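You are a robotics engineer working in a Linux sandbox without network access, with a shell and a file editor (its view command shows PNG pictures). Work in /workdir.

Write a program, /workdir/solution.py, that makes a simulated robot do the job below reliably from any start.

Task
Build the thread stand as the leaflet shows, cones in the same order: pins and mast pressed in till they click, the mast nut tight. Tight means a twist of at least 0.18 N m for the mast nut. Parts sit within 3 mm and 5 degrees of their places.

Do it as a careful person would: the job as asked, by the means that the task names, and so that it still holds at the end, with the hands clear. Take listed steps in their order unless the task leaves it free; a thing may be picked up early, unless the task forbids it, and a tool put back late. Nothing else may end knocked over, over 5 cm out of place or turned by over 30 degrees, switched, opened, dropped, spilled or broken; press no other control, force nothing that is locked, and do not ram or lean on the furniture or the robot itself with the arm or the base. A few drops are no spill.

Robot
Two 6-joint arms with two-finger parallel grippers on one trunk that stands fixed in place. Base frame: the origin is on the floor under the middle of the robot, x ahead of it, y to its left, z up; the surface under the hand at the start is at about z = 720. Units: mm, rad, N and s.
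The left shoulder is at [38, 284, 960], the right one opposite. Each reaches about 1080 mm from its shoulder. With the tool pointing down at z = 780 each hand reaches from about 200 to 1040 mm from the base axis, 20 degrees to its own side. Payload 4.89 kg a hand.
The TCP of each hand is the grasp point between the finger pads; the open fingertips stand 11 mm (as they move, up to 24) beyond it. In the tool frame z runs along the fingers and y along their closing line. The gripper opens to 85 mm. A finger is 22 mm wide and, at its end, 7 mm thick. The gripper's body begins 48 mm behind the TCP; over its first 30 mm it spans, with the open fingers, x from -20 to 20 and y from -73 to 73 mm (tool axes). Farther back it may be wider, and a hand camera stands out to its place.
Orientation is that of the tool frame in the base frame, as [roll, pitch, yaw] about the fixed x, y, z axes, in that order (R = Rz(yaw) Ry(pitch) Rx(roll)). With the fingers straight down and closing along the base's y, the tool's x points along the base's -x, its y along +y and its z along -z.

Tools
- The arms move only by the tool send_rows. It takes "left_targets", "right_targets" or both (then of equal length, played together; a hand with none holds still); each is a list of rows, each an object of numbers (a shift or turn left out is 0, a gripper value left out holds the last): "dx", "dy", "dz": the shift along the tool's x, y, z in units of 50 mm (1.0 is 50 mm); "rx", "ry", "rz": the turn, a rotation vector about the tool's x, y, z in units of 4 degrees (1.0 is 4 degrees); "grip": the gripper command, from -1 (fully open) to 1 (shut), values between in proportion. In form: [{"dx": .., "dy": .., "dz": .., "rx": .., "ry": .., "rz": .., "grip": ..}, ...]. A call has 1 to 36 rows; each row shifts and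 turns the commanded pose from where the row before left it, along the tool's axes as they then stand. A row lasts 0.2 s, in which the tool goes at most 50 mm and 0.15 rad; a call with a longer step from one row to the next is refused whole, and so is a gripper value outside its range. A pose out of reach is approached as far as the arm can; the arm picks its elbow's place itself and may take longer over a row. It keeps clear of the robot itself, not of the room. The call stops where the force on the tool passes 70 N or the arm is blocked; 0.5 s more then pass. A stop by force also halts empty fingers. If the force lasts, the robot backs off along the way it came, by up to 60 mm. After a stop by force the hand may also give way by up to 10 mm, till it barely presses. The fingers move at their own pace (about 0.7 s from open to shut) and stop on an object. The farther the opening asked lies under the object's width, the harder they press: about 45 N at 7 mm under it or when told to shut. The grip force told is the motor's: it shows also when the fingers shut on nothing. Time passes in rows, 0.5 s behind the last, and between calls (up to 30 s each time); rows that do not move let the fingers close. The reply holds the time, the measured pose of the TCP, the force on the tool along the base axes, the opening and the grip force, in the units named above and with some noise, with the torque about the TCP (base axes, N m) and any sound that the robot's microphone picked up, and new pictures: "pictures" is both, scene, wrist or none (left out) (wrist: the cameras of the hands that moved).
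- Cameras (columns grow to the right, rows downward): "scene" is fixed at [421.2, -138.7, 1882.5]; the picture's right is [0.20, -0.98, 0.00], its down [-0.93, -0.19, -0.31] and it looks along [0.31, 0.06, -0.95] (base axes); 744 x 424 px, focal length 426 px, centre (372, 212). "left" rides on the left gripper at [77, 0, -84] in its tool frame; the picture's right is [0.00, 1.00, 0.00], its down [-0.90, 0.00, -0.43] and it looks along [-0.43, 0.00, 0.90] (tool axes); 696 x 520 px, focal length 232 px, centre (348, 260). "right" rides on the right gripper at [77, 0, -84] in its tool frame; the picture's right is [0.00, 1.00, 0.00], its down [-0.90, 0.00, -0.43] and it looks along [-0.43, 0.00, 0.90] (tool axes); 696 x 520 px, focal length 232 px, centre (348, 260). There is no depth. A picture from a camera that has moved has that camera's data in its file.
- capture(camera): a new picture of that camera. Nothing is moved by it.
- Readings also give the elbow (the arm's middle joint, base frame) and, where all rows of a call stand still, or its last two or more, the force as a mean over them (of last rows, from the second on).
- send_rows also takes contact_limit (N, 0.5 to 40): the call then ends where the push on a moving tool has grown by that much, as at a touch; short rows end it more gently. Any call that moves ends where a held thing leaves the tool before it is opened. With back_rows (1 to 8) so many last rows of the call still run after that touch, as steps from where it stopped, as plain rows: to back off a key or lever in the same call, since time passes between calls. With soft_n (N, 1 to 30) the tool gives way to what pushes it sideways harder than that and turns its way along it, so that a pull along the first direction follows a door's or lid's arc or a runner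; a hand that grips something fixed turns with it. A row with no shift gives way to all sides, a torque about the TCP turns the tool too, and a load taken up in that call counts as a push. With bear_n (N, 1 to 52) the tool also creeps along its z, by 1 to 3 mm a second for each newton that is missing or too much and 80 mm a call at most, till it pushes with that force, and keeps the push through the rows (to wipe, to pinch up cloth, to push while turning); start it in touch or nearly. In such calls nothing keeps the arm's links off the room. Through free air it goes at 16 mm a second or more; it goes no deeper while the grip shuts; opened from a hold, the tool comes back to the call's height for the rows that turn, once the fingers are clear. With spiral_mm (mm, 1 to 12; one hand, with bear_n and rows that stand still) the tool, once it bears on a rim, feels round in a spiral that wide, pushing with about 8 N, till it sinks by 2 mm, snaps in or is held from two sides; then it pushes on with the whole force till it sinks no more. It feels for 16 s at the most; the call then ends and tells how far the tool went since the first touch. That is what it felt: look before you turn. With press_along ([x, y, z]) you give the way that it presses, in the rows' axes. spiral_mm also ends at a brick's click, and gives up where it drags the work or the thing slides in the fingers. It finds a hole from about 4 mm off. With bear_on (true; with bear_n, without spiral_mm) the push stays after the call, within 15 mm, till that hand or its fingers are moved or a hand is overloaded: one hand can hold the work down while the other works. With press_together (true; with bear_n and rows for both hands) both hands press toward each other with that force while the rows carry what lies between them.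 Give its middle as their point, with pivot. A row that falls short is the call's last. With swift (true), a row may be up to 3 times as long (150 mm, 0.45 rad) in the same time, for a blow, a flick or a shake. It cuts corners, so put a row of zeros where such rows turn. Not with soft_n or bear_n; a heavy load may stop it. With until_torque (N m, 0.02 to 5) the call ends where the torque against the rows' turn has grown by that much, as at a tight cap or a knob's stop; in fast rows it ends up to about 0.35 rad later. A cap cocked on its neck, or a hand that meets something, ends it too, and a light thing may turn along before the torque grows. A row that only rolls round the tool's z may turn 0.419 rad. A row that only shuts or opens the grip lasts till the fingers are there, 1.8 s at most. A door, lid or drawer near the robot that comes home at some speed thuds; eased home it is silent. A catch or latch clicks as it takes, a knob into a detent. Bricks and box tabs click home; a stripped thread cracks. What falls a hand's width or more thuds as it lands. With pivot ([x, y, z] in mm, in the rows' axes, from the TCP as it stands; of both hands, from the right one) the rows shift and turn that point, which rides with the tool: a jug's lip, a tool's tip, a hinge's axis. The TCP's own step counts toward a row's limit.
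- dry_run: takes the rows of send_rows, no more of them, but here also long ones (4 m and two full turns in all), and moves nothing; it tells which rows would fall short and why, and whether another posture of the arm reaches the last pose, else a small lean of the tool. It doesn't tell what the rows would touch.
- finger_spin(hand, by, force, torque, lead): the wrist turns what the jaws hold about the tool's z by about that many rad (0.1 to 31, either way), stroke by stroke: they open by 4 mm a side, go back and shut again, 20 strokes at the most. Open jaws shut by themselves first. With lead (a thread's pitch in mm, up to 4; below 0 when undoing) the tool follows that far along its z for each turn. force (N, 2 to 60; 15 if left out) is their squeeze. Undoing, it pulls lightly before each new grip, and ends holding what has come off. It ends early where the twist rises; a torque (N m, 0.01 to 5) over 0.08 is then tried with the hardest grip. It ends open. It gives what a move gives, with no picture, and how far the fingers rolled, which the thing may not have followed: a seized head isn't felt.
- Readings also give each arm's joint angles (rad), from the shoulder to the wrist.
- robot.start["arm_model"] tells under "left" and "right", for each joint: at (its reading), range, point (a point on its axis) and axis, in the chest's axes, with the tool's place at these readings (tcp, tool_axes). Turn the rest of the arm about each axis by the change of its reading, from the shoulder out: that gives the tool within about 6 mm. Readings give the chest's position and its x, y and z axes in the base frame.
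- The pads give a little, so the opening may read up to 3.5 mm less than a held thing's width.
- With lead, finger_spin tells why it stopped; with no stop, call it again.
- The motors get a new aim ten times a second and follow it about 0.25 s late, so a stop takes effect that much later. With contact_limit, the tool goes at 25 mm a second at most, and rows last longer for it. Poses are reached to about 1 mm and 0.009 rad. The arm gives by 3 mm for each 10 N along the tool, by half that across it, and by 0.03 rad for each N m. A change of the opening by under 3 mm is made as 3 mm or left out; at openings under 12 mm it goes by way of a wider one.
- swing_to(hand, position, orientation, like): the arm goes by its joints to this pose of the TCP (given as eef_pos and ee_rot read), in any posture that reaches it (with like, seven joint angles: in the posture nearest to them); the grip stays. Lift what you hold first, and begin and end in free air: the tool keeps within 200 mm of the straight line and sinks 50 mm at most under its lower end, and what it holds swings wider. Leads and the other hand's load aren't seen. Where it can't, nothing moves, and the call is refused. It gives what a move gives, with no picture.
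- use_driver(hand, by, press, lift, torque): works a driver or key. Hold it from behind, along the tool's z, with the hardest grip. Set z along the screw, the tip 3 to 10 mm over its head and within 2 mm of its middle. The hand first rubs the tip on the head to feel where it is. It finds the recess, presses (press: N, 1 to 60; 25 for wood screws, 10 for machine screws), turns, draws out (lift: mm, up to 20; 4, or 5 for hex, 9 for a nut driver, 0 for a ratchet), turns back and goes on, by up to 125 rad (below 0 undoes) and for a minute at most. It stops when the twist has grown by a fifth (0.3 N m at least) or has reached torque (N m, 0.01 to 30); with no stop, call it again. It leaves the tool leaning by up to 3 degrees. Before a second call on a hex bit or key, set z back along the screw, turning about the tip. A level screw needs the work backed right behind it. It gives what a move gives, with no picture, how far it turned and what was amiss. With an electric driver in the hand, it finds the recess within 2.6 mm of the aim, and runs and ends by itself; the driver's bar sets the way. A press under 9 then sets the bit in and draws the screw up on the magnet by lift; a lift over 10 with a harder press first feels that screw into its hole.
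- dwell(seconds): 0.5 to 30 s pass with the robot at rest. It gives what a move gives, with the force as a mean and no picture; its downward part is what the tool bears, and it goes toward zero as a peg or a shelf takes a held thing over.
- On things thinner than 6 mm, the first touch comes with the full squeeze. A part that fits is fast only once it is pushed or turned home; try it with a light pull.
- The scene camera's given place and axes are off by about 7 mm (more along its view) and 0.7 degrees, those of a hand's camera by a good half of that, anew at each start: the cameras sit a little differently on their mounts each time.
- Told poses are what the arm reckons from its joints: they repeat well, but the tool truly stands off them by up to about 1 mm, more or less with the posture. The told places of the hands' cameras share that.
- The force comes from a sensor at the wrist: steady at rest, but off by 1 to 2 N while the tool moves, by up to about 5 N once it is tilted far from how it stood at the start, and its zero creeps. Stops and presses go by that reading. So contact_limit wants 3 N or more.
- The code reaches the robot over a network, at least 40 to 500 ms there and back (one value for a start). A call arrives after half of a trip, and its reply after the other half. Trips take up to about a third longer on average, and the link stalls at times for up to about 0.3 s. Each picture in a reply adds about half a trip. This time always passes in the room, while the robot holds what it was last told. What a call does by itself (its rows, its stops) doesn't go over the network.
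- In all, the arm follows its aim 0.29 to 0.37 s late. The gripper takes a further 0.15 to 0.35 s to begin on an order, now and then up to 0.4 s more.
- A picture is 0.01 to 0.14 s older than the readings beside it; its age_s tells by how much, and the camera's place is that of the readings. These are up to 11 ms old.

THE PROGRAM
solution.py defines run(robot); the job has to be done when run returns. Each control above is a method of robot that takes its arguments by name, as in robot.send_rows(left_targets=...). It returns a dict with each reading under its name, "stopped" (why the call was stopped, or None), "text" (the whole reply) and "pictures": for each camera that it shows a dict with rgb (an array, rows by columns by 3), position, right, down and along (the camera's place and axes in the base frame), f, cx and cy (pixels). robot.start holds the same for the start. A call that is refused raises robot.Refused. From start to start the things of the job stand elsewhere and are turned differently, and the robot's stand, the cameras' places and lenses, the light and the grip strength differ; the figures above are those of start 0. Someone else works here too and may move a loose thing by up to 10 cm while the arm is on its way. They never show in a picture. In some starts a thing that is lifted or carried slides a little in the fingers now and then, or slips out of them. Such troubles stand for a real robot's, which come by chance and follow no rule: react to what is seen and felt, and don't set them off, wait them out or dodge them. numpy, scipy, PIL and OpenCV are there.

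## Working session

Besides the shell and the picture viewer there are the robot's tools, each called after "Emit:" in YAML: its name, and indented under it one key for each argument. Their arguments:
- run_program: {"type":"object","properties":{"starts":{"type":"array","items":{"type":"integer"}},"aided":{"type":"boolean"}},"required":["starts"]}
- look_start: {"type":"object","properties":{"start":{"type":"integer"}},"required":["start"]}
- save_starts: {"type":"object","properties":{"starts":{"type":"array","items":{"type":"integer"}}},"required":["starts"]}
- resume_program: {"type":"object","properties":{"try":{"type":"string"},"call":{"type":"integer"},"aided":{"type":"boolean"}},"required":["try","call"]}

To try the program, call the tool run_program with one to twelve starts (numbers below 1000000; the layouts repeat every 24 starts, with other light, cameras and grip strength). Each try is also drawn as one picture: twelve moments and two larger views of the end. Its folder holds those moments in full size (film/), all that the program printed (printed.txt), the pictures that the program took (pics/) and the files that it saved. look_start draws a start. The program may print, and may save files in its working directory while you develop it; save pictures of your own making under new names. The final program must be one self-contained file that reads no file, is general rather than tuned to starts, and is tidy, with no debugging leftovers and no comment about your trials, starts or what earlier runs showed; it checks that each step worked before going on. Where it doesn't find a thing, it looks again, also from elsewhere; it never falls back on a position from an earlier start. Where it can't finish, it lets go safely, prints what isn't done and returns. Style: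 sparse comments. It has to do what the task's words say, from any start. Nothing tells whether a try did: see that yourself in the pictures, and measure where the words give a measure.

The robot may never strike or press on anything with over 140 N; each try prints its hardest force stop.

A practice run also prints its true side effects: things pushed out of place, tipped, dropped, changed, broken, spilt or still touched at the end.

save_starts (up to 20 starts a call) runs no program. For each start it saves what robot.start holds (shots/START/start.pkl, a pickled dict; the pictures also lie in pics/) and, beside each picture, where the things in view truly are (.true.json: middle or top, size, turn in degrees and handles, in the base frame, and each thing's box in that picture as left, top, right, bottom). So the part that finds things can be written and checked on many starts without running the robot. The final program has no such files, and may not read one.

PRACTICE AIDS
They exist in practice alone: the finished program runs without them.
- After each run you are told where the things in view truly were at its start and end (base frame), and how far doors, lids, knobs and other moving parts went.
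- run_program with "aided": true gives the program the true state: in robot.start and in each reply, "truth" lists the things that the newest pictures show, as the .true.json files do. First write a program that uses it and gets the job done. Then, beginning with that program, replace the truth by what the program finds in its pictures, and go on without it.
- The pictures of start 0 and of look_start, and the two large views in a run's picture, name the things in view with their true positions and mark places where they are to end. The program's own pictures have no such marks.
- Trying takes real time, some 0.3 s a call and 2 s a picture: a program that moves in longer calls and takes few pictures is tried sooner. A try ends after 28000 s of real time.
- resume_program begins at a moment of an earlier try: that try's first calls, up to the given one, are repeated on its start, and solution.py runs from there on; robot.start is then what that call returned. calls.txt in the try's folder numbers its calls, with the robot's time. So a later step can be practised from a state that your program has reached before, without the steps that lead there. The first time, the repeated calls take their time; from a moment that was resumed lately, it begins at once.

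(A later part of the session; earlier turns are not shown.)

```bash
cd /workdir && cat src/d_find.py
```

```text
CONE_TONES = {"brown": (-1.0, 0.28, 0.31), "blue": (-0.66, -0.3, -0.31),
              "yellow": (-0.2, 0.26, 1.2), "white": (0.05, 0.02, 0.06)}


def tint(red, yellow, slack):
    return lambda _, r, y: np.exp(-((r - red) / slack) ** 2 - ((y - yellow) / (1.5 * slack)) ** 2)


def redness(light, red, yellow):
    return step_up(red, 0.45, 0.8)


def brassiness(light, red, yellow):
    return step_up(yellow, 0.5, 0.85)


def feltiness(light, red, yellow):
    return step_up(-light, 0.3, 0.55) * tint(0, 0, 0.12)(light, red, yellow)


def darkness(light, red, yellow):
    return step_up(-light, 0.2, 0.5) * tint(0, 0, 0.25)(light, red, yellow)


def creaminess(light, red, yellow):
    return step_up(light, -0.1, 0.15) * tint(0.03, 0.15, 0.06)(light, red, yellow)


def woodiness(light, red, yellow):
    return tint(0.28, 0.48, 0.15)(light, red, yellow)


def paperiness(light, red, yellow):
    return step_up(light, -0.15, 0.1) * step_up(yellow, 0.01, 0.06) * step_up(-yellow, -0.3, -0.2)


def gleam(pixels):
    """Light streaks up to that wide, as run along a steel pin."""
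    kernel = cv2.getStructuringElement(cv2.MORPH_ELLIPSE, (int(pixels) | 1,) * 2)
    return lambda light, *_: step_up(cv2.morphologyEx(cv2.GaussianBlur(light, (0, 0), 0.8), cv2.MORPH_TOPHAT, kernel),
                                     0.04, 0.25)


def bareness(light, red, yellow):
    return (abs(light) < 0.4) * (abs(red) < 0.1) * (abs(yellow) < 0.1)


def within(r0, r1):
    return lambda x, y: (np.hypot(x, y) >= r0) & (np.hypot(x, y) < r1)


def boxed(half_x, half_y, rim=0, gap=2):
    inside = lambda x, y, more: (abs(x) < half_x + more) & (abs(y) < half_y + more)
    return lambda x, y: inside(x, y, rim) & ~inside(x, y, gap) if rim else inside(x, y, 0)


def nearest(views, point):
    """The closest views that show the point, all from one hand."""
    views = sorted((v for v in views if v.shows(point)), key=lambda v: norm(v.eye - point))
    return [v for v in views if v.arm is views[0].arm][:2]


def colour_of(cone, views):
    points = cone.to_world(np.outer(np.arange(15, 90, 10), UP))
    tones = [np.stack([view.sample(t, points[None])[0] for t in view.tones()], 1)[view.shows(points)] for view in views]
    tone = np.median(np.concatenate(tones + [np.zeros((1, 3))]), 0)
    return min(CONE_TONES, key=lambda name: norm((tone - CONE_TONES[name]) * [0.2, 1, 0.7]))


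def find_upright(kind, views, plan, z):
    """All round parts of this kind that stand on the level z, the best match first."""
    if kind is CONE:
        ring = plan.stencil(16, lambda x, y: within(10.8, 15)(x, y) + 0.5 * within(15, 30)(x, y))
        score = plan.blend(views, lightness, z + 116, ring)
    else:
        feature, level, hole, radius = {HOLDER: (redness, 22, 0, 19), NUT: (brassiness, 10, 0, 14),
                                        PAD: (feltiness, 7, 8, 28)}[kind]
        score = plan.contrast(plan.blend(views, feature, z + level), radius + 14,
                              within(hole, radius), within(radius + 3, radius + 12))
    found = []
    for xy, _ in plan.peaks(score, 0.33, 35):
        thing, match = fit(nearest(views, np.r_[xy, z + kind.height]), Thing(kind, np.r_[xy, z]))
        if match > 0.42:
            thing.colour = colour_of(thing, views) if kind is CONE else ""
            found.append((match, thing))
    return [thing for _, thing in sorted(found, key=lambda f: -f[0])]


def pad_board(pads, z):
    """The board and its pedestals, from the pads that lie on them."""
    things = [Thing(PEDESTAL, np.r_[pad.p[:2], z]) for pad in pads]
    if len(pads) == 4:
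        corners = np.array([pad.p[0] + 1j * pad.p[1] for pad in pads])
        middle = corners.mean()
        yaw = np.angle(-((corners - middle) ** 4).sum()) / 4
        things.append(Thing(BOARD, np.array([middle.real, middle.imag, z]), spin(yaw)))
    return things


def find_slab(kind, views, plan, z):
    """The base or the rack."""
    slab = kind.pieces[0]
    half_x, half_y, _ = slab.half
    image = plan.blend(views, creaminess if kind is BASE else woodiness, z + slab.z_top)
    score, yaw = plan.best_turns(image, np.hypot(half_x, half_y) + 20, boxed(half_x, half_y),
                                 boxed(half_x, half_y, 16), range(-90, 90, 3))
    for xy, cell in plan.peaks(score, 0.25, 100, 2):
        near = nearest(views, np.r_[xy, z + slab.z_top])
        fits = [fit(near, Thing(kind, np.r_[xy, z], spin(yaw[cell] + turn)), (8, 5, 3, 2, 1.5))
                for turn in ((0,) if kind is BASE else (0, np.pi))]
        thing, match = max(fits, key=lambda f: f[1])
        if match > 0.45:
            return thing


def find_leaflet(views, plan, z, base):
    """By the step from the table to the paper along its lower edge."""
    image = plan.blend(views, paperiness, z) * (plan.xy[..., 0] > base.p[0] + 60)
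    strip = lambda x, y: (x > 0) & (x < 32) & (abs(y) < 212)
    around = lambda x, y: (x > -24) & (x < 32) & (abs(y) < 270) & ~((x > 0) & (abs(y) < 220))
    score, yaw = plan.best_turns(image, 272, strip, around, range(-30, 31, 2))
    for xy, cell in plan.peaks(score, 0.15, 100, 1):
        return fit(views, Thing(LEAFLET, np.r_[xy, z], spin(yaw[cell])), (20, 12, 6, 3))[0]


def look_of(part):
    if part.kind is CONE:
        return tint(*CONE_TONES[part.colour][1:], 0.25)
    return {PAD: feltiness, HOLDER: redness, GUIDE: darkness, NUT: brassiness}.get(part.kind, tint(0, 0.05, 0.3))


def guess_strays(part, views, bench):
    """Poses in which a part like this may have come to rest, each with a score."""
    plan, guesses = Plan(((bench.wall + 430) / 2, 0), ((bench.wall - 390) / 2, 780)), []
    for posture, floor in itertools.product(part.kind.postures, (0, 18)):
        half_x, half_y, half_z = np.ptp(part.kind.skin @ posture.T, axis=0) / 2
        image = plan.blend(views, look_of(part), bench.z + floor + half_z)
        score, yaw = plan.best_turns(image, np.hypot(half_x, half_y) + 22, boxed(half_x, half_y),
                                     boxed(half_x, half_y, 20, 9), np.arange(0, 180, min(300 / half_x, 15)))
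        for xy, cell in plan.peaks(score, 0.14, 50, 5 + int(half_x / 25)):
            turns = (0, np.pi) if half_x > 40 else np.radians(np.arange(0, 360, 30))
            for guess in (bench.rest(part, posture, xy, yaw[cell] + turn) for turn in turns):
                if not any(norm(guess.p - g.p) < 3 and norm((guess.R - g.R)[:, 2 if g.kind.round else slice(3)]) < 0.1
                           for _, g in guesses):
                    guesses.append((score[cell], guess))
    return guesses


def novelty(thing, news):
    """How much the pictures have changed where the thing's upper part would show."""
    points = thing.skin[thing.skin[:, 2] > thing.middle[2]]
    changes = [view.sample(view.fresh.astype(np.float32), points[None])[0][view.shows(points)] for view in news]
    return np.concatenate(changes + [[0.3]]).mean()


def trace_pin(guess, views, bench, spread, unseen=0.0):
    """Lays a pin on the gleam near the guess; spread gives how far along, across and up (mm), in yaw and in slope."""
    known = hulls_of(*[t for t in bench.things if t.kind in PARTS + (LEAFLET,) and t is not guess])
    images = [np.where(v.hand | v.cover(known), unseen, gleam(2 + 10 * v.f / norm(v.eye - guess.middle))(*v.tones()))
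              for v in views]
    images = [cv2.GaussianBlur(image, (0, 0), 1) for image in images]
    along, weights = np.r_[np.linspace(-42, 42, 15), -57, -50, 50, 57], np.r_[np.ones(15), -np.ones(4) / 2] / 15
    yaw, rng = np.arctan2(guess.axis[1], guess.axis[0]), np.random.default_rng(0)
    poses = np.r_[0, 0, 0, yaw, np.arcsin(guess.axis[2])] + spread * rng.normal(size=(4000, 5))
    for shrink in 0.6 ** np.arange(2, 10):
        axes = heading(poses[:, 3]) * np.cos(poses[:, 4:]) + UP * np.sin(poses[:, 4:])
        points = (guess.middle + poses[:, :3] @ spin(yaw).T)[:, None] + axes[:, None] * along[:, None]
        points[..., 2] += np.maximum(bench.ground(points[:, :15]) + 5 - points[:, :15, 2], 0).max(1, keepdims=True)
        match = np.mean([view.sample(image, points + 2.5 * UP) for view, image in zip(views, images)], 0) @ weights
        best = np.argsort(0.008 * points[:, 7, 2] - match)[:30]
        poses = np.repeat(poses[best], 40, 0) + shrink * np.array(spread) * rng.normal(size=(1200, 5))
    axis = axes[best[0]]
    side = unit(np.cross(UP, axis))
    return Thing(PIN, points[best[0], 7] - 45 * axis, np.c_[np.cross(side, axis), side, axis]), match[best[0]]


def refit(thing, views, bench, blockers=()):
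    """Corrects the pose of a thing that should be about where it was."""
    if thing.kind is PIN:
        return trace_pin(thing, views, bench, (3, 3, 0, 0.04, 0), 0.4)
    return fit(views, thing, blockers=blockers)


def recognise(guesses, views, bench, turns=1):
    """The guess that suits the views best, fitted to them, and how well it does.

    A long part is tried all along its line, in up to that many of the ways in which it may be turned."""
    if not views:
        return guesses[0], 0.0
    low = min(guess.middle[2] for guess in guesses)
    blockers = [t for t in bench.things if t.kind in PARTS and t.at(0, 0, t.kind.height)[2] > low + 10]

    def fitted(guess, reaches=(10, 6, 3, 1.5), *freedom):
        return fit(views, guess, reaches, *freedom, blockers=blockers, strict=True)

    fits, loose = [], [guess for guess in guesses if not guess.on]
    for guess in [guess for guess in guesses if guess.on]:
        exposed, bias = (Thing(PIN_TOP, guess.p), -0.05) if guess.kind is PIN else (guess, 0.04)
        found, match = fitted(exposed, (8, 5, 3, 1.5))
        fits.append((guess, (match + bias) * (apart(found.p, guess.p) < 9)))
    if loose and loose[0].kind is PIN:
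        traced = [trace_pin(guess, views, bench, (18, 9, 6, 0.2, 0.25)) for guess in loose[:3]]
        for spread in ((25, 9, 6, 0.2, 0.25), (20, 3, 3, 0.05, 0.1)):
            traced.append(trace_pin(max(traced, key=lambda f: f[1])[0], views, bench, spread))
        fits += [(pin, match - 0.2) for pin, match in traced]
    elif loose:
        flat = sorted(map(fitted, loose), key=lambda f: -f[1])
        distinct = [a for i, (a, _) in enumerate(flat) if all(norm(a.R - b.R) > 1 for b, _ in flat[:i])]
        for best in distinct[:turns]:
            line = heading(best.lengthwise)
            length = np.ptp(best.skin @ line)
            for slide in np.arange(9, 0.4 * length * (length > 80), 9):
                flat += [fitted(best.shifted(s * slide * line)) for s in (-1, 1)]
        for level, _ in sorted(flat, key=lambda f: -f[1])[:6]:
            part, match = fitted(level, (5, 3, 2, 1.5), in_space, (10,) * 6)
            if (part.skin[:, 2] - bench.ground(part.skin, -2)).min() > -4 and norm(part.middle - level.middle) < 25:
                fits.append((part, match - 0.07))
        fits += flat
    return max(fits, key=lambda f: f[1])
```

```bash
cd /workdir && cat src/e_plan.py
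```

```text
# ---------------------------------------------------------------- planning

@dataclass(eq=False)
class Grip:
    width: float  # between the pads
    floor: float  # how far down the part the fingertips reach, from its underside
    leans: tuple  # of the hand against the part's axis, in degrees
    turn: float = 0.0  # the hand's yaw against the part's
    pinch: float = 13.0  # how far under its width the jaws are sent
    give: float = 4.0  # how far the part and the pads yield
    cost: float = 0.0
    shift: float = 0.0  # off the middle of a bar
    play: float = 20.0  # how much wider than the part the jaws open

    @property
    def opening(self):
        return self.width + self.play


@dataclass
class Way:
    """How an arm can hold a part where it stands."""
    cost: float
    arm: Arm = None
    part: Thing = None
    hold: tuple = None  # grip and lean
    q: np.ndarray = None


@dataclass
class Seat:
    level: float  # of the part's underside over the table
    entry: float  # how far the part slides on or in
    hover: float  # the height over the seat at which it is brought
    caught: float  # the height under which it must have found its way
    dip: float  # a try that ends so much lower than another has found it, too
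    step: float  # between tries round the aim


LEANS = (0, 10, 20, 30, 40, 50, 58, 66)
GRIPS = {
    BASE: [Grip(26, 27, (0,), ACROSS)],
    PIN: [Grip(10, 48, LEANS + (76, 100, 125)), Grip(10, 28, (50, 66, 90), cost=2),
          Grip(10, 66, (50, 66, 90), cost=2), Grip(10, 0, (90, 125), cost=4),
          *[Grip(10, floor, (50, 90), cost=7, play=10) for floor in (0, 28, 48, 66)]],
    PAD: [Grip(56, -3, (0, 10, 20, 30, 50), pinch=8, give=9, play=12)],
    HOLDER: [Grip(24, 25.5, LEANS), Grip(40, 4, (45, 60, 90, 135), cost=4)],
    CONE: [Grip(29.5, 101.5, LEANS), Grip(49, 55, (50, 66, 90, 120), give=6, cost=4)],
    MAST: [Grip(18, 150, (45, 55, 66)), Grip(10, 150, (45, 55, 66), ACROSS, cost=3),
           Grip(18, 110, (90, 125), cost=3), Grip(18, 170, (90, 125), cost=6), Grip(18, 30, (55, 90), cost=6)],
    GUIDE: [Grip(22, -6, (0, 10, 20, 30, 40), ACROSS),
            *[Grip(22, -6, (0, 30, 55), ACROSS, cost=6, shift=y, play=12) for y in (-130, -70, 70, 130)]],
    NUT: [Grip(27.6, 3, (0, 10, 20, 30, 40, 50)), Grip(27.6, -3, (90, 125, 140), cost=3)],
    FINGERTIPS: [Grip(0, 1.5, (0, 20, 35, 50), play=0)],
}
SEATS = {PIN: Seat(6, 12, 44, 8, 5.5, 3), PAD: Seat(18, 78, 92, 25, 50, 3), HOLDER: Seat(25, 71, 85, 16, 50, 2.2),
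         CONE: Seat(25, 71, 85, 16, 50, 3.5), MAST: Seat(18.5, 26, 58, 18, 12, 2.5),
         GUIDE: Seat(233.5, 21, 35, 4, 15, 1.3), NUT: Seat(243.5, 11, 22, 9, 4.2, 1.5)}


def holds_for(kind):
    return [(grip, np.radians(lean)) for grip in GRIPS[kind]
            for lean in sorted({s * lean for lean in grip.leans for s in (1, -1)})]


def pitch_of(part, yaw):
    """How far the part's axis is tipped towards the heading."""
    return np.arctan2(heading(yaw) @ part.axis, part.axis[2])


def closing_line(part, grip):
    """The line along which the jaws must close, or None if any level one will do."""
    if not part.kind.round:
        return part.R @ heading(grip.turn + np.pi / 2)
    return unit(np.cross(UP, part.axis)) if abs(part.axis[2]) < 0.98 else None


def squared_up(part, grip, yaw):
    """The yaw nearest to this one at which the pads lie flat on the part."""
    line = closing_line(part, grip)
    return yaw if line is None else yaw + wrap(np.arctan2(-line[0], line[1]) - yaw, np.pi)


def as_held(part, grip, arm):
    """The part in the tool's frame, once the jaws have centred it."""
    local, side = part.seen_from(arm.p, arm.R), np.array([0, 1.0, 0])
    along = max(grip.floor, 0) + 11
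    axis = unit(local.axis * (1 - side))
    return Thing(part.kind, local.at(0, 0, along) * (1 - side) - along * axis,
                 np.c_[np.cross(side, axis), side, axis] @ spin(-grip.turn), part.colour)


def holding(arm, place, yaw, height):
    """The pose that holds the arm's load at this height over a place."""
    if not place.kind.round or not place.upright:
        yaw = squared_up(place, arm.hold[0], yaw)
    lean = np.arctan2(-arm.held.axis[0], -arm.held.axis[2])
    q = np.array([0, 0, 0, yaw, wrap(lean - pitch_of(place, yaw))])
    return moved(q, place.p + height * UP - tool_axes(q) @ arm.held.p)


def backed_off(q, distance):
    """Away from a grasp, such that the camera keeps a clear view of the part."""
    return np.where(q[..., 4:] > 0, moved(q, distance * UP), withdrawn(q, distance))


class Bench:
    """What is known to stand on the table."""

    def __init__(self):
        self.z, self.wall, self.things = 720.0, np.inf, []
        self.seats = []  # the parts still to be mounted, as they are to stand, in their order
        self.failed = []  # poses at which something went wrong

    def all(self, kind):
        return [thing for thing in self.things if thing.kind is kind]

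    def one(self, kind):
        return next(iter(self.all(kind)), None)

    def loose(self, kind):
        return [thing for thing in self.all(kind) if not thing.mounted]

    def fill(self, seat):
        self.seats.remove(seat)
        self.things.append(seat)

    def put(self, thing, found):
        """Notes where the thing was found; what it carries goes along."""
        for rider in self.things + self.seats:
            if rider.on is thing:
                self.put(rider, rider.seen_from(thing.p, thing.R).carried(found.p, found.R))
        thing.p, thing.R = found.p, found.R

    def having(self, things):
        bench = copy.copy(self)
        bench.things = things
        return bench

    def ground(self, points, margin=0.0):
        """The level of what lies under the points."""
        level = np.full(points.shape[:-1], self.z)
        for thing in self.things:
            if thing.kind in FLAT or thing.kind is PAD and thing.mounted:
                near = apart(points, thing.p) < thing.kind.radius + margin
                local = (points[near] - thing.p) @ thing.R
                for piece in thing.kind.pieces:
                    top = thing.p[2] + piece.high[0, 2]
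                    level[near] = np.maximum(level[near], (piece.beside(local) < margin) * top)
        return level

    def rest(self, part, posture, xy, yaw):
        """A part like this one, let down over xy till it lies as low as it can."""
        turns = np.array([spin(yaw) @ pitched(slope) @ posture for slope in np.radians(np.arange(-24, 24.1, 0.5))])
        half = UP * part.kind.height / 2
        points = np.einsum("sij,nj->sni", turns, part.kind.skin - half) + np.r_[xy, 0]
        levels = (self.ground(points, -3) - points[..., 2]).max(1)
        k = levels.argmin()
        return Thing(part.kind, np.r_[xy, levels[k]] - turns[k] @ half, turns[k], part.colour)

    def spheres(self, arm, q, width, load=None):
        links, local = arm.links(q), hand_spheres(width)
        if load is not None:
            local = np.r_[local, np.c_[load.skin, np.zeros(len(load.skin))]]
        hand = q[..., None, :3] + np.einsum("...ij,kj->...ki", links["axes"], local[:, :3])
        fore = [links["bend"] + (links["elbow"] - links["bend"]) * s for s in np.linspace(0, 0.6, 5)]
        limb = np.stack([(links["wrist"] + links["bend"]) / 2, links["bend"] - 30 * links["link"],
                         fore[0] + links["outward"] * 60, *[point + links["outward"] * 127 for point in fore]], -2)
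        return np.concatenate([hand, limb], -2), np.r_[local[:, 3], 52, 52, 56, [62] * len(fore)]

    def clearance(self, arm, q, width, load=None):
        """Empty fingertips may come down on the table and on flat things; the rest of the arm may not."""
        centres, radii = self.spheres(arm, q, width, load)
        radii = np.broadcast_to(radii, centres.shape[:-1])
        tips = (radii < 10) & (load is None)
        gaps = np.minimum(np.where(tips, np.inf, centres[..., 2] - self.z), self.wall - centres[..., 0])
        for thing in self.things:
            near = ((centres - thing.p) ** 2).sum(-1) < (thing.kind.radius + radii + 40) ** 2
            least = np.where(tips[near] & (thing.kind in FLAT), radii[near] + 3, -np.inf)
            gaps[near] = np.minimum(gaps[near], np.maximum(thing.distance(centres[near]), least))
        return (gaps - radii).min(-1)

    def rate(self, arm, path, width):
        """The cost of working along paths of poses, each from the pose path[0]."""
        links, q = arm.links(path), path[0]
        ok = links["ok"].all(0) & (abs(links["roll"]).max(0) < MAX_ROLL - 0.08) & (abs(q[..., 4]) < 1.4)
        gap = np.full(ok.shape, -1.0)
        gap[ok] = self.clearance(arm, path[:, ok], width).min(0)
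        cost = (np.maximum(24 - gap, 0) / 10) ** 2 + (np.maximum(links["stretch"].max(0) - 780, 0) / 20) ** 2
        cost += 2 * abs(q[..., 4]) + 0.1 * abs(links["roll"][0])
        for failed in self.failed:
            cost += 3 * np.exp(-(((q - failed) / [50, 50, 50, 0.5, 0.4]) ** 2).sum(-1))
        return np.where(gap > 2, cost, np.inf)

    def grasp_poses(self, part, grip, yaws, leans):
        """Poses by lean and yaw in which the part's axis runs across the pads, and which of them reach it."""
        lean, pitch = np.array(leans)[:, None, None], pitch_of(part, yaws)[:, None]
        q = np.zeros((len(leans), len(yaws), 5))
        q[..., 3], q[..., 4:] = yaws, wrap(lean - pitch)
        axes = tool_axes(q)
        depth = 8.8 * np.clip(lean / 0.8, -1, 1) * abs(np.cos(lean))
        depth += np.clip(grip.width / 3, 6, 13) * np.sign(lean) * step_up(np.arcsin(abs(np.sin(lean))), 0.8, 1.6)
        tip = part.at(0, grip.shift, 0) + part.axis * (grip.floor + 11 * abs(np.sin(lean)))
        tip = tip + depth * (heading(yaws) * np.cos(pitch) - UP * np.sin(pitch))
        q[..., :3] = tip - fingertip(grip.width) * axes[..., 2]
        outline = np.einsum("...ij,kj->...ki", axes, finger_points(grip.width, grip.opening))
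        points = np.concatenate([backed_off(q, far)[..., None, :3] + outline for far in (0, 15, 30)], -2)
        others = self.having([t for t in self.things if t.kind is not PEDESTAL or apart(t.p, part.p) > 6])
        lift = np.maximum(others.ground(points, 1.5) + 1 - points[..., 2], 0).max(-1)
        q[..., 2] += lift
        taken = part.at(0, grip.shift, min(grip.floor + 11, part.kind.height))
        return q, (lift == 0) | (points[..., 2].min(-1) + lift < taken[2] - 2.2)

    def rise(self, part):
        """How far the part must go straight up to come free."""
        threaded = any(t.kind in PRESSED and t.mounted and apart(t.p, part.p) < 8 for t in self.things)
        return SEATS[part.kind].hover if part.kind in PRESSED or threaded and part.kind in SEATS else 20

    def ways(self, arm, part, holds, placing=False):
        """The best way for each of the holds."""
        around = self.having([t for t in self.things if t is not part and not (t.mounted and apart(t.p, part.p) < 6)])
        rise, ways = self.rise(part), []
        for grip, group in itertools.groupby(holds, key=lambda hold: hold[0]):
            leans, line = [lean for _, lean in group], closing_line(part, grip)
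            yaws = arm.bearing(part.p) + np.radians(np.arange(-180, 181, 12))
            askew = 0 * yaws
            if line is not None:
                askew = np.repeat((0,) if placing or part.kind not in PARTS else (-2, -1, 0, 1, 2), 3)
                yaws = squared_up(part, grip, arm.bearing(part.p)) + np.resize((-np.pi, 0, np.pi), len(askew))
                yaws += askew * np.radians(14 if part.kind.round else 8)
            q, ok = self.grasp_poses(part, grip, yaws, leans)
            away = withdrawn(q, self.way_out(part)) if placing else backed_off(q, 70)
            path = np.stack([q, moved(q, UP * rise / 2), moved(q, UP * rise), (q + away) / 2, away])
            cost = around.rate(arm, path, grip.opening) + grip.cost + (1.2 if part.kind.round else 3) * askew ** 2
            if part.mounted:
                ok &= (abs(q[..., 4]) < {NUT: 0.01, PAD: 0.6}.get(part.kind, 1.4)) & (grip.shift == 0)
            ok &= (cost < np.inf) & (line is None or abs(line[2]) < 0.6)
            ok[ok] = around.clearance(arm, q[ok], grip.width) > 0
            cost[~ok] = np.inf
            ways += [Way(c.min(), arm, part, (grip, lean), poses[c.argmin()]) for c, poses, lean in zip(cost, q, leans)]
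        return ways

    @staticmethod
    def way_out(part):
        return {MAST: 45, NUT: 22}.get(part.kind, 30)

    def transfer(self, arms, parts, places):
        """The cheapest pair of ways, to take and to give, that brings a part to a place of its colour."""
        best, holds = (Way(np.inf), Way(np.inf)), holds_for(parts[0].kind)
        for arm in arms:
            takes = [way for part in parts for way in self.ways(arm, part, holds) if way.cost < np.inf]
            usable = [hold for hold in holds if any(take.hold == hold for take in takes)]
            gives = [way for place in places for way in self.ways(arm, place, usable, True)]
            pairs = [(a, b) for a in takes for b in gives if a.hold == b.hold and a.part.colour == b.part.colour]
            best = min([best] + pairs, key=total_cost)
        return best

    def shoves(self, arm, part):
        """Ways to push a part clear of what hems it in, with shut fingertips, each with its stroke."""
        around, skin = self.having([t for t in self.things if t is not part]), part.skin

        def room(shift):
            points = skin + shift + UP
            return np.min([self.wall - points[:, 0]] + [t.distance(points) for t in around.things], 0)

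        def worth(stroke):
            free = min(room(stroke * share).min() for share in np.linspace(0.1, 1, 8)) > min(room(0).min(), 0) - 1
            return min(np.percentile(room(stroke), 55), 30) / 2 - stroke[0] / 60 - norm(stroke) / 60 if free else -np.inf

        for face in part.lengthwise + ACROSS * np.arange(4):
            stroke = max((far * heading(face) for far in (45, 90, 135, 180)), key=worth)
            back = skin[skin @ heading(face) < (skin @ heading(face)).min() + 1.5]
            for offset in range(-8, 9, 2) if worth(stroke) > -np.inf else ():
                p = np.r_[back[:, :2].mean(0), back[:, 2].min()] + spin(face) @ [-20, offset, 0]
                tips = Thing(FINGERTIPS, p, spin(face + ACROSS))
                for way in self.ways(arm, tips, holds_for(FINGERTIPS)):
                    if way.cost < np.inf:
                        path = between(way.q, moved(way.q, stroke + 12 * heading(face)), 25)
                        cost = way.cost + around.rate(arm, path[:, None], 0)[0] + abs(offset) / 3 - worth(stroke)
                        yield Way(cost, arm, part, q=way.q), path[-1, :3] - way.q[:3]

    def free_spots(self, part, views):
        """Places on the bare table where the part can be put down."""
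        plan = Plan((self.one(BASE).p[0] - 80, 0), (230, 420), 10.0)
        room = np.min([t.distance(plan.level(self.z + 3)) for t in self.things if t is not part], 0)
        room = np.minimum(room, 100) * (cv2.erode(plan.blend(views, bareness, self.z), np.ones((5, 5))) > 0.6)
        bias = 0.04 * apart(plan.xy, np.array([600, 0])) + 0.03 * apart(plan.xy, part.p)
        for posture in part.kind.postures[:2]:
            half_x, half_y, _ = np.ptp(part.kind.skin @ posture.T, axis=0) / 2
            yaws = (0,) if posture is STANDING else np.radians((0, 45, 90, 135) if part.kind is GUIDE else (90, 180, 270))
            for yaw in yaws:
                shape = plan.stencil(half_x + 20, boxed(half_x + 5, half_y + 5), yaw) > 0.3
                least = cv2.erode(room, shape.astype(np.uint8), borderValue=0)
                for xy, _ in plan.peaks(np.where(least > 25, least + 50 - bias, 0), 1, 90, 10 // len(yaws)):
                    yield self.rest(part, posture, xy, yaw)

    def vantage(self, arm, point, direction, nearest):
        """The way to look down at the point from that side, from as near as is safe."""
        height, yaw, tilt = np.meshgrid(nearest + np.array([0, 50, 110, 180, 260]),
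                                        arm.bearing(point) + np.radians(np.arange(-150, 151, 30)),
                                        (-0.6, -0.3, 0, 0.3, 0.6), indexing="ij")
        sight = height[..., None] * (UP + 0.45 * heading(direction))
        q = np.concatenate([point + sight, np.stack([yaw, tilt], -1)], -1)
        axes = tool_axes(q)
        q[..., :3] -= axes @ CAMERA
        x, y, z = np.moveaxis(np.einsum("...ij,...i->...j", axes, -sight), -1, 0)
        cost = self.rate(arm, q[None], 85) + height / 60 + 0.5 * abs(yaw - arm.bearing(point))
        line = point + sight[..., None, :] * np.linspace(0.15, 0.8, 14)[:, None]
        cost += 4 * (np.min([t.distance(line) for t in self.things], 0).min(-1) < 6)
        cost[(x < -0.45 * z) | (x > 0.1 * z) | (abs(y) > 0.8 * z) | (q[..., 2] < self.z + 70)] = np.inf
        best = np.unravel_index(cost.argmin(), cost.shape)
        return Way(cost[best], arm, q=q[best])

    def climb(self, arm, q, level):
        """Up from q till the hand is that high over the table, drawing in where the arm is too short."""
        centres, radii = self.spheres(arm, q, arm.width)
        rise = max(self.z + level - (centres[:, 2] - radii).min(), 0)
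        poses, inward = [q], -heading(arm.bearing(q))
        for _ in range(int(np.ceil(rise / 30))):
            q = moved(q, UP * rise / np.ceil(rise / 30))
            for _ in range(40):
                if arm.links(q)["stretch"] < MAX_STRETCH - 4:
                    break
                q = moved(q, 4 * inward)
            poses.append(q)
        return poses

    def route(self, arm, goal, width):
        """A free way for an empty hand: the corners up and across, the corners down, and its least clearance."""
        best = (np.inf, [], [], -np.inf)
        for level, (pull, tilt) in itertools.product((150, 200, 290), ((0, 1), (80, 1), (200, 1), (120, 0))):
            out, down = self.climb(arm, arm.aim, level), self.climb(arm, goal, level)[::-1]
            across = [moved(q, -pull * heading(arm.bearing(q))) * [1, 1, 1, 1, tilt] for q in (out[-1], down[0]) if pull]
            corners = out + across + down
            poses = np.concatenate([between(a, b, 14, 0.07) for a, b in zip(corners, corners[1:])])
            if arm.links(poses)["ok"][5:].all():
                gaps = self.clearance(arm, poses, width)
                cost = (np.maximum(30 - gaps, 0) ** 2).sum() + 1e4 * (gaps < 1).sum() + 8 * len(poses)
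                if cost < best[0]:
                    passing = gaps[2:-2].min(initial=np.inf)
                    best = (cost, out[1:] + across + down[:1], down[1:], passing)
        return best[1:]

    def low_route(self, arm, goal):
        """The corners of a way that keeps the load low and clear of everything, and its least clearance."""
        routes = []
        for lag, dip in ((1, 0), (4, 0), (0.3, 0), (1, 1)):
            routes.append(self.lattice_route(arm, goal, lag, dip))
            if routes[-1][1] > 2:
                break
        return max(routes, key=lambda route: route[1])

    def lattice_route(self, arm, goal, lag, dip, cell=25.0):
        """With a lag over 1 the hand tilts late on its way; with a dip it stands upright halfway."""
        rise = round((goal[2] - arm.aim[2]) / cell)
        line = np.r_[[arm.aim], between(arm.aim, moved(goal, -UP * rise * cell), cell, 0.12)]
        share = np.linspace(0, 1, len(line))
        line[:, 4] = (arm.aim[4] + (goal[4] - arm.aim[4]) * share ** lag) * (1 - dip * np.sin(np.pi * share))
        aside = heading(np.arctan2(*(goal - arm.aim)[1::-1]) + np.pi / 2)
        floors = list(range(min(rise, 0) - 4, max(rise, 0) + 8))
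        q = line[:, None, None] + [[np.r_[cell * (j * aside + k * UP), 0, 0] for k in floors] for j in range(-7, 8)]
        heights = q[..., 2] + (tool_axes(q)[..., 2, :] @ arm.held.skin.T).min(-1) - self.z
        gaps, open_ = np.full(heights.shape, -99.0), arm.links(q)["ok"] & (heights > 0)
        gaps[open_] = self.clearance(arm, q[open_], arm.width, arm.held)
        cost = 1 + abs(heights) / 40 + (np.maximum(30 - gaps, 0) / 6) ** 2 + 500 * (gaps < 6)
        nodes = cheapest_path(q * [1, 1, 1, 200, 200], cost, (0, 7, floors.index(0)), (len(line) - 1, 7, floors.index(rise)))
        return q[nodes][1:], gaps[nodes][1:-1].min(initial=np.inf)


def cheapest_path(points, cost, start, goal):
    """The indices of the path through a lattice that costs least, at this cost per length."""
    cells, edges = np.indices(cost.shape).reshape(3, -1).T, []
    for step in itertools.product((-1, 0, 1), repeat=3):
        a = cells[((cells + step >= 0) & (cells + step < cost.shape)).all(1)]
        a, b = tuple(a.T), tuple((a + step).T)
        edges.append([(norm(points[a] - points[b], axis=1) + 0.1) * (cost[a] + cost[b]),
                      np.ravel_multi_index(a, cost.shape), np.ravel_multi_index(b, cost.shape)])
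    weights, a, b = (np.concatenate(column) for column in zip(*edges))
    onward = dijkstra(coo_matrix((weights, (a, b))), indices=np.ravel_multi_index(goal, cost.shape),
                      return_predecessors=True)[1]
    path = [np.ravel_multi_index(start, cost.shape)]
    while onward[path[-1]] >= 0:
        path.append(onward[path[-1]])
    return np.unravel_index(path, cost.shape)


def cheapest(ways):
    return min(ways, key=lambda way: way.cost, default=Way(np.inf))


def total_cost(ways):
    return sum(way.cost for way in ways)
```

```bash
cd /workdir && sed -n 1,370p src/f_job.py
```

```text
# ---------------------------------------------------------------- the job

# Poses of the left hand, z over the table; the right hand mirrors them.
STATIONS = ((640, 430, 340, 0, 0), (620, 110, 340, 0, 0), (800, 90, 340, 0, 0), (830, 400, 340, 0, 0),
            (930, 480, 340, 2.7, -0.35), (930, 160, 340, 2.5, -0.35))
MORE_STATIONS = ((500, 200, 340, 0, 0), (740, 260, 340, 0, 0), (700, 600, 340, 0, 0), (900, 330, 340, 2.6, -0.2))
HOME = (480, 600, 370, 0, 0)
CHECK_POSES = ((0, 0, 210), (0, 0.45, 180), (1.5, 0.1, 180), (2.6, 0, 220), (-1.5, 0.1, 180), (-0.3, -0.25, 180))
BENEATH = {HOLDER: (PIN_TOP, SEATS[PIN].level), MAST: (SOCKET, 0),
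           GUIDE: (MAST, SEATS[MAST].level), NUT: (GUIDE, SEATS[GUIDE].level)}
PECKS = ((0, 0), (1, 0), (-1, 0), (0, 1), (0, -1), (2, 0), (-2, 0), (1, 1), (-1, -1), (1, -1), (-1, 1), (3, 0), (-3, 0))
NUT_TORQUE = 0.3
PATIENCE, SEARCHES = 30, 4  # steps without a part being mounted, and searches in vain


class Hands:
    """Moving, looking, taking and putting down."""

    def __init__(self, robot):
        self.robot, self.bench = robot, Bench()
        self.arms = [Arm(robot, side) for side in ("left", "right")]
        self.duds = []  # places where a part was sought or gripped in vain

    def move(self, arm, *corners, **options):
        """Returns whether the hand touched something."""
        stopped = arm.follow(*corners, **options)
        if stopped and "as much as was asked" not in stopped: note("stop", stopped[:90], arm.p, arm.force)  #DEV
        if arm.held and not arm.gripping():
            arm.wait(1)
            if not arm.gripping():
                lost, arm.held = arm.load(), None
                note("LOST", lost, lost.p, arm.width, arm.squeeze, arm.reply.get("heard"))  #DEV
                arm.jaws(arm.hold[0].width + 12)
                raise Trouble(f"the {lost} slipped out of the fingers")
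        if stopped and "contact_limit" not in options:
            raise Trouble(f"the {arm.side} arm was stopped: {stopped}")
        return bool(stopped)

    def station(self, arm, pose):
        return moved(np.array(pose) * [1, arm.sign, 1, arm.sign, 1], self.bench.z * UP)

    def park(self, *arms):
        for arm in arms:
            if norm(arm.p - self.station(arm, HOME)[:3]) > 20:
                across, down, gap = self.bench.route(arm, self.station(arm, HOME), arm.width)
                self.cross(arm, across + down, gap)

    def cross(self, arm, corners, gap, **options):
        """Follows a planned way, feeling along it if it is tight."""
        if gap < 3: note("tight route", gap, arm.q, corners[-1])  #DEV
        if gap < -8 or self.move(arm, *corners, **options, **({"contact_limit": 8} if gap < 0 else {})):
            raise Trouble(f"something is in the way of the {arm.side} arm")
        arm.aim[:3] = arm.p

    def travel(self, arm, goal, width):
        """Takes an empty hand to a place over the goal; returns the corners of the way down."""
        self.park(*[other for other in self.arms if other is not arm])
        across, down, gap = self.bench.route(arm, goal, max(width, arm.width))
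        self.cross(arm, across, gap)
        if abs(width - arm.width) > 3:
            arm.jaws(width)
        return down or [goal]

    def go(self, arm, goal, width=85):
        self.move(arm, *self.travel(arm, goal, width))

    def carry(self, arm, goal):
        self.cross(arm, *self.bench.low_route(arm, goal), step=26)

    def look(self, arm):
        return View(arm.picture(), arm)

    def look_from(self, arm, q):
        self.go(arm, q)
        return self.look(arm)

    def locate(self, thing, view):
        """Refits a thing that should be in view, or what carries it."""
        bench, thing = self.bench, thing.on or thing
        found, match = refit(thing, [view], bench, [t for t in bench.things if t.on is thing])
        note("locate", thing, found.p - thing.p, wrap(found.yaw - thing.yaw) * 100, match)  #DEV
        if thing.kind is BASE and match < 0.65:
            found = find_slab(BASE, [view], Plan(thing.p[:2], (340, 340), 4.0), thing.p[2])
            if found and mismatch(found, thing) > 6:
                bench.put(thing, found)
                raise Trouble("the base has moved")
        elif match > 0.4 and mismatch(found, thing) < 25:
            bench.put(thing, found)
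        else:
            if thing.kind in PARTS:
                bench.things.remove(thing)
            raise Trouble(f"the {thing} is not where it was")

    def reach_for(self, way, width):
        """Takes the fingers down to the way's pose, as corrected by two looks at the part."""
        arm, part, before = way.arm, way.part, copy.copy(way.part)
        self.bench.failed.append(way.q)
        down = self.travel(arm, backed_off(way.q, 70), width)
        self.locate(part, self.look(arm))
        self.move(arm, *down)
        self.locate(part, self.look(arm))
        turn = part.R @ before.R.T
        q = np.r_[part.p + turn @ (way.q[:3] - before.p), way.q[3] + np.arctan2(turn[1, 0], turn[0, 0]), way.q[4]]
        self.move(arm, backed_off(q, 55))
        arm.idle_force = arm.force
        touched = self.move(arm, q, contact_limit=6)
        note("reach", part, arm.side, q, arm.p - q[:3], touched, arm.force)  #DEV
        if norm(arm.p - q[:3]) > 4:
            self.move(arm, backed_off(q, 70))
            raise Trouble(f"the hand met something on its way to the {part}")
        if touched:
            self.relax(arm)

    def grasp(self, way):
        bench, arm, part, grip = self.bench, way.arm, way.part, way.hold[0]
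        self.reach_for(way, grip.opening)
        arm.jaws(max(grip.width - grip.pinch, 0))
        arm.shut_width = arm.width
        note("grasp", part, arm.width, arm.squeeze, arm.force)  #DEV
        if not (arm.gripping() and -grip.give < arm.width - grip.width < 2.5):
            arm.jaws(grip.opening)
            self.move(arm, backed_off(arm.aim, 70))
            if part.kind in PARTS:
                bench.things.remove(part)
                self.duds.append(part.middle)
            raise Trouble(f"the fingers did not close on the {part}")
        bench.failed.pop()

    def pick(self, way):
        arm, part = way.arm, way.part
        self.grasp(way)
        arm.held, arm.hold = as_held(part, way.hold[0], arm), way.hold
        self.bench.things.remove(part)
        self.move(arm, moved(arm.aim, UP * self.bench.rise(part)))
        arm.clicked = False

    def lower(self, arm, place):
        """Lowers the load till it touches; returns its height over the place."""
        self.move(arm, moved(arm.aim, UP * (place.p[2] - arm.load().p[2] - 2)), contact_limit=5)
        note("lower", arm.load().p - place.p, arm.force, arm.clicked)  #DEV
        return arm.load().p[2] - place.p[2]

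    def push(self, arm, force):
        """Pushes down till the force has grown by that much, unless a click has been heard."""
        if not arm.clicked:
            self.move(arm, moved(arm.aim, -UP * (12 + force / 2)), step=2, contact_limit=force)
            note("push", arm.p, arm.force, arm.clicked)  #DEV

    def relax(self, arm):
        """Takes the push off the work."""
        for _ in range(3):
            push = arm.force[2] - arm.idle_force[2]
            if push < 3:
                break
            self.move(arm, moved(arm.aim, UP * push / 2.2))
        arm.sync()

    def release(self, arm, part):
        arm.held = None
        self.relax(arm)
        arm.jaws(arm.hold[0].width + 12)
        self.move(arm, withdrawn(arm.aim, self.bench.way_out(part)))

    def put_down(self, way):
        arm, spot = way.arm, way.part
        self.carry(arm, holding(arm, spot, way.q[3], 25))
        arm.idle_force = arm.force
        self.lower(arm, spot)
        self.bench.things.append(spot)
        self.release(arm, spot)


class Stocktaker(Hands):
    """Finding out where everything is, at the start and after a mishap."""

    def __init__(self, robot):
        super().__init__(robot)
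        self.base = Thing(BASE, np.zeros(3))
        self.bench.seats = [
            Thing(kind, np.array([0.0, y, SEATS[kind].level]), colour=colour * (kind is CONE), on=self.base, mounted=True)
            for kind in PARTS for y, colour in zip((0,) if kind in (MAST, GUIDE, NUT) else PLACES, CONE_ORDER)]
        self.views, self.stock = [], []  # the last survey in which all was accounted for, and what it showed
        self.strays, self.futile = [], 0  # parts found again, and searches in a row that left one missing

    def sweep(self, arm, stations):
        return [self.look_from(arm, self.station(arm, pose)) for pose in stations]

    def survey(self, stations=STATIONS):
        return [view for arm in self.arms for view in self.sweep(arm, stations)]

    def check_camera(self, arm):
        """Surveys the arm's side and calibrates its camera on the guide."""
        z, views = self.bench.z, self.sweep(arm, STATIONS)
        table = Plan((700, 0), (250, 400), 10).level(z)
        arm.table_colour = np.median([np.median(v.sample(v.rgb, table)[v.shows(table)], 0) for v in views[:4]], 0)
        guide = find_guide(views, Plan(), z + 18) or find_guide(self.sweep(arm, MORE_STATIONS), Plan(), z + 18)
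        if guide is None:
            raise Trouble("the guide was not found")
        bearing = arm.bearing(guide.p)
        spot = (arm.shoulder + heading(bearing) * min(apart(guide.p, arm.shoulder), 740))[:2]
        self.go(arm, np.r_[spot, z + 340, bearing, 0])
        close = []
        for yaw, tilt, height in CHECK_POSES:
            self.move(arm, np.r_[spot, z + height, bearing + yaw, tilt])
            close.append(self.look(arm))
        self.move(arm, np.r_[spot, z + 340, bearing, 0])
        arm.camera_fix, eyelets = calibrate(close, guide)
        arm.table = eyelets - 28
        for view in views:
            view.refresh()
        self.views += views
        note("camera", arm.side, arm.camera_fix, arm.table)  #DEV
        dev.pickle.dump({a.side: (a.camera_fix, a.table or 720, a.table_colour) for a in self.arms}, open("cal.pkl", "wb"))  #DEV

    def missing(self):
        """The seats for which no part is known."""
        parts = [t for kind in PARTS for t in self.bench.loose(kind)] + [arm.held for arm in self.arms if arm.held]
        names, seats = [str(part) for part in parts], []
        for seat in self.bench.seats:
            if str(seat) in names:
                names.remove(str(seat))
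            else:
                seats.append(seat)
        return seats

    def take_stock(self):
        """Finds the kit as it is laid out at the start."""
        bench = self.bench
        bench.z = np.mean([arm.table for arm in self.arms])
        self.find_kit(self.views)
        if self.missing() or not bench.one(LEAFLET):
            self.find_kit(self.views + self.survey(MORE_STATIONS))
        if not (bench.one(BASE) and bench.one(RACK)):
            self.views = self.survey()
            raise Trouble("the base or the rack was not found")
        self.remember(self.views)

    def find_kit(self, views):
        bench, z, coarse, fine = self.bench, self.bench.z, Plan(cell=4.0), Plan()
        base, rack = find_slab(BASE, views, coarse, z), find_slab(RACK, views, coarse, z)
        bench.things = []
        if not (base and rack):
            return
        bench.put(self.base, base)
        bench.things += [self.base, rack] + self.rack_places(PIN, rack) + self.rack_places(MAST, rack)
        leaflet = find_leaflet(views, coarse, z, base)
        for kind in (PAD, HOLDER, CONE, NUT):
            for part in find_upright(kind, views, fine, z + 18 * (kind is PAD)):
                printed = leaflet and leaflet.distance(part.p) < 10
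                twice = any(apart(t.p, part.p) < 25 for t in bench.things if t.kind in PARTS)
                if str(part) in map(str, self.missing()) and not (printed or twice):
                    bench.things.append(part)
        bench.things += pad_board(bench.all(PAD), z)
        guide = find_guide(views, fine, z + 18)
        if guide:
            guide = fit(nearest(views, guide.p), guide, (3, 2, 1.5))[0]
            bench.things += [guide, Thing(CRADLE, guide.at(0, 0, -18), guide.R)]
            bench.things += [Thing(TRESTLE, guide.at(0, y, -18), guide.R) for y in (-82, 82)]
        bench.wall = max([t.p[0] + 45 for t in bench.things] + [leaflet.p[0] + 150 if leaflet else rack.p[0] + 200])
        bench.things += [leaflet] if leaflet else []

    @staticmethod
    def rack_places(kind, rack):
        holes = {PIN: RACK_PINS, MAST: (RACK_MAST,)}.get(kind, ())
        return [Thing(kind, rack.at(0, y, RACK_FLOOR), rack.R, on=rack) for y in holes]

    def remember(self, views):
        self.views, self.stock = views, [copy.copy(thing) for thing in self.bench.things]
        note("stock", [(str(t), t.p[:2].round()) for t in self.stock if t.kind in PARTS + (BASE,) and not t.mounted], "missing", list(map(str, self.missing())))  #DEV

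    def review(self):
        """Looks the table over again, and searches for the parts that are not where they were."""
        bench, views = self.bench, self.survey()
        for thing in list(bench.things):
            if thing.kind in PARTS + (BASE, RACK) and not thing.on:
                blockers = [t for t in bench.things if t.kind in PARTS and t is not thing]
                found, match = refit(thing, nearest(views, thing.middle), bench, blockers)
                if thing.kind in PARTS:
                    if match < 0.25:
                        note("pruned", thing, thing.p, match)  #DEV
                        bench.things.remove(thing)
                elif match > 0.6:
                    bench.put(thing, found)
                else:
                    bench.put(thing, find_slab(thing.kind, views, Plan(cell=4.0), bench.z) or thing)
        for seat in self.missing():
            self.seek(seat, views, self.views)
        if self.missing():
            more = self.survey(MORE_STATIONS)
            for seat in self.missing():
                self.seek(seat, more, [])
        self.futile = self.futile + 1 if self.missing() else 0
        if not self.missing():
            self.remember(views)

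    def berths(self, wanted):
        """The holes and posts into or onto which a part like this may have fallen."""
        bench = self.bench
        places = self.rack_places(wanted.kind, bench.one(RACK))
        if wanted.kind is bench.seats[0].kind:
            places += [Thing(s.kind, s.p, s.R, wanted.colour, s.on) for s in bench.seats if s.kind is wanted.kind]
        return [place for place in places if all(apart(place.p, t.p) > 6 for t in bench.all(wanted.kind))]

    def seek(self, wanted, views, earlier):
        bench = self.bench
        known = [t for t in bench.things if t.kind in PARTS + (LEAFLET,)]
        gone = [t for t in self.stock if t.kind in PARTS and not any(
            k.kind is t.kind and norm(k.p - t.p) < 4 for k in known)]
        news = [view.news(old, gone, known) for view, old in itertools.zip_longest(views, earlier)]
        guesses = guess_strays(wanted, news, bench) + [(novelty(place, news) - 0.3, place) for place in self.berths(wanted)]
        guesses, leads = sorted(guesses, key=lambda g: -g[0]), []
        while guesses:
            score, spot = guesses[0][0], guesses[0][1].middle
            near = [guess for _, guess in guesses if apart(guess.middle, spot) < 35]
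            guesses = [g for g in guesses if g[1] not in near]
            part, match = recognise(near, nearest(views, spot), bench)
            leads.append(((score + 2 * match) * 0.65 ** sum(apart(spot, dud) < 35 for dud in self.duds), part, near))
        leads.sort(key=lambda lead: -lead[0])
        leads = [a for i, a in enumerate(leads) if all(apart(a[1].middle, b[1].middle) > 20 for b in leads[:i])]
        note("guesses", wanted, [(p.middle.round(), round(float(s), 2)) for s, p, _ in leads[:6]])  #DEV
        best, found = 0.55, None
        for score, part, near in leads[:3]:
            part, match = recognise([part] + near, self.inspect(part), bench, 4)
            note("recognised", part, part.middle, part.axis.round(2).tolist(), match, score, bool(part.on))  #DEV
            if match > 0.22 and match + score / 4 > best:
                best, found = match + score / 4, part
            if best > 0.75:
                break
            self.duds.append(near[0].middle)
        if found:
            self.adopt(found)

    def inspect(self, thing):
        """Close views of a thing from three sides."""
        height = max(150, 0.7 * np.ptp(thing.kind.skin, axis=0).max())
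        rounds = [[self.bench.vantage(arm, thing.middle, arm.bearing(thing.p) + turn, height)
                   for turn in (np.pi, 1.2, -1.2)] for arm in self.arms]
        ways = min(rounds, key=lambda ways: sum(min(way.cost, 30) for way in ways))
        return [self.look_from(way.arm, way.q) for way in ways
                if way.cost < np.inf and self.bench.route(way.arm, way.q, 85)[2] > 3]

    def adopt(self, part):
        """A part that only needs to lie on its seat may stay if it is found there."""
        for seat in self.bench.seats:
            if str(seat) == str(part) and part.kind in (PAD, HOLDER, CONE, GUIDE) and mismatch(part, seat) < 4:
                return self.bench.fill(seat)
        self.bench.things.append(part)
        self.strays.append(part)


class Job(Stocktaker):
    def __init__(self, robot):
        super().__init__(robot)
        self.doubt = False
        self.attempts = 0  # at mounting the part in hand
        self.prepared_for = None

    def seats_for(self, kind):
        return [seat for seat in self.bench.seats if seat.kind is kind]

    # ---- mounting

    def approach(self, way):
        """Brings the load just over its seat, aiming at what it has to go on or in."""
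        arm, seat, yaw = way.arm, way.part, way.q[3]
        fitting = SEATS[seat.kind]
        side = heading(yaw + np.pi / 2)
        aside = 45 * side * np.sign(side @ (arm.shoulder - seat.p)) * (seat.kind in (HOLDER, GUIDE))
```

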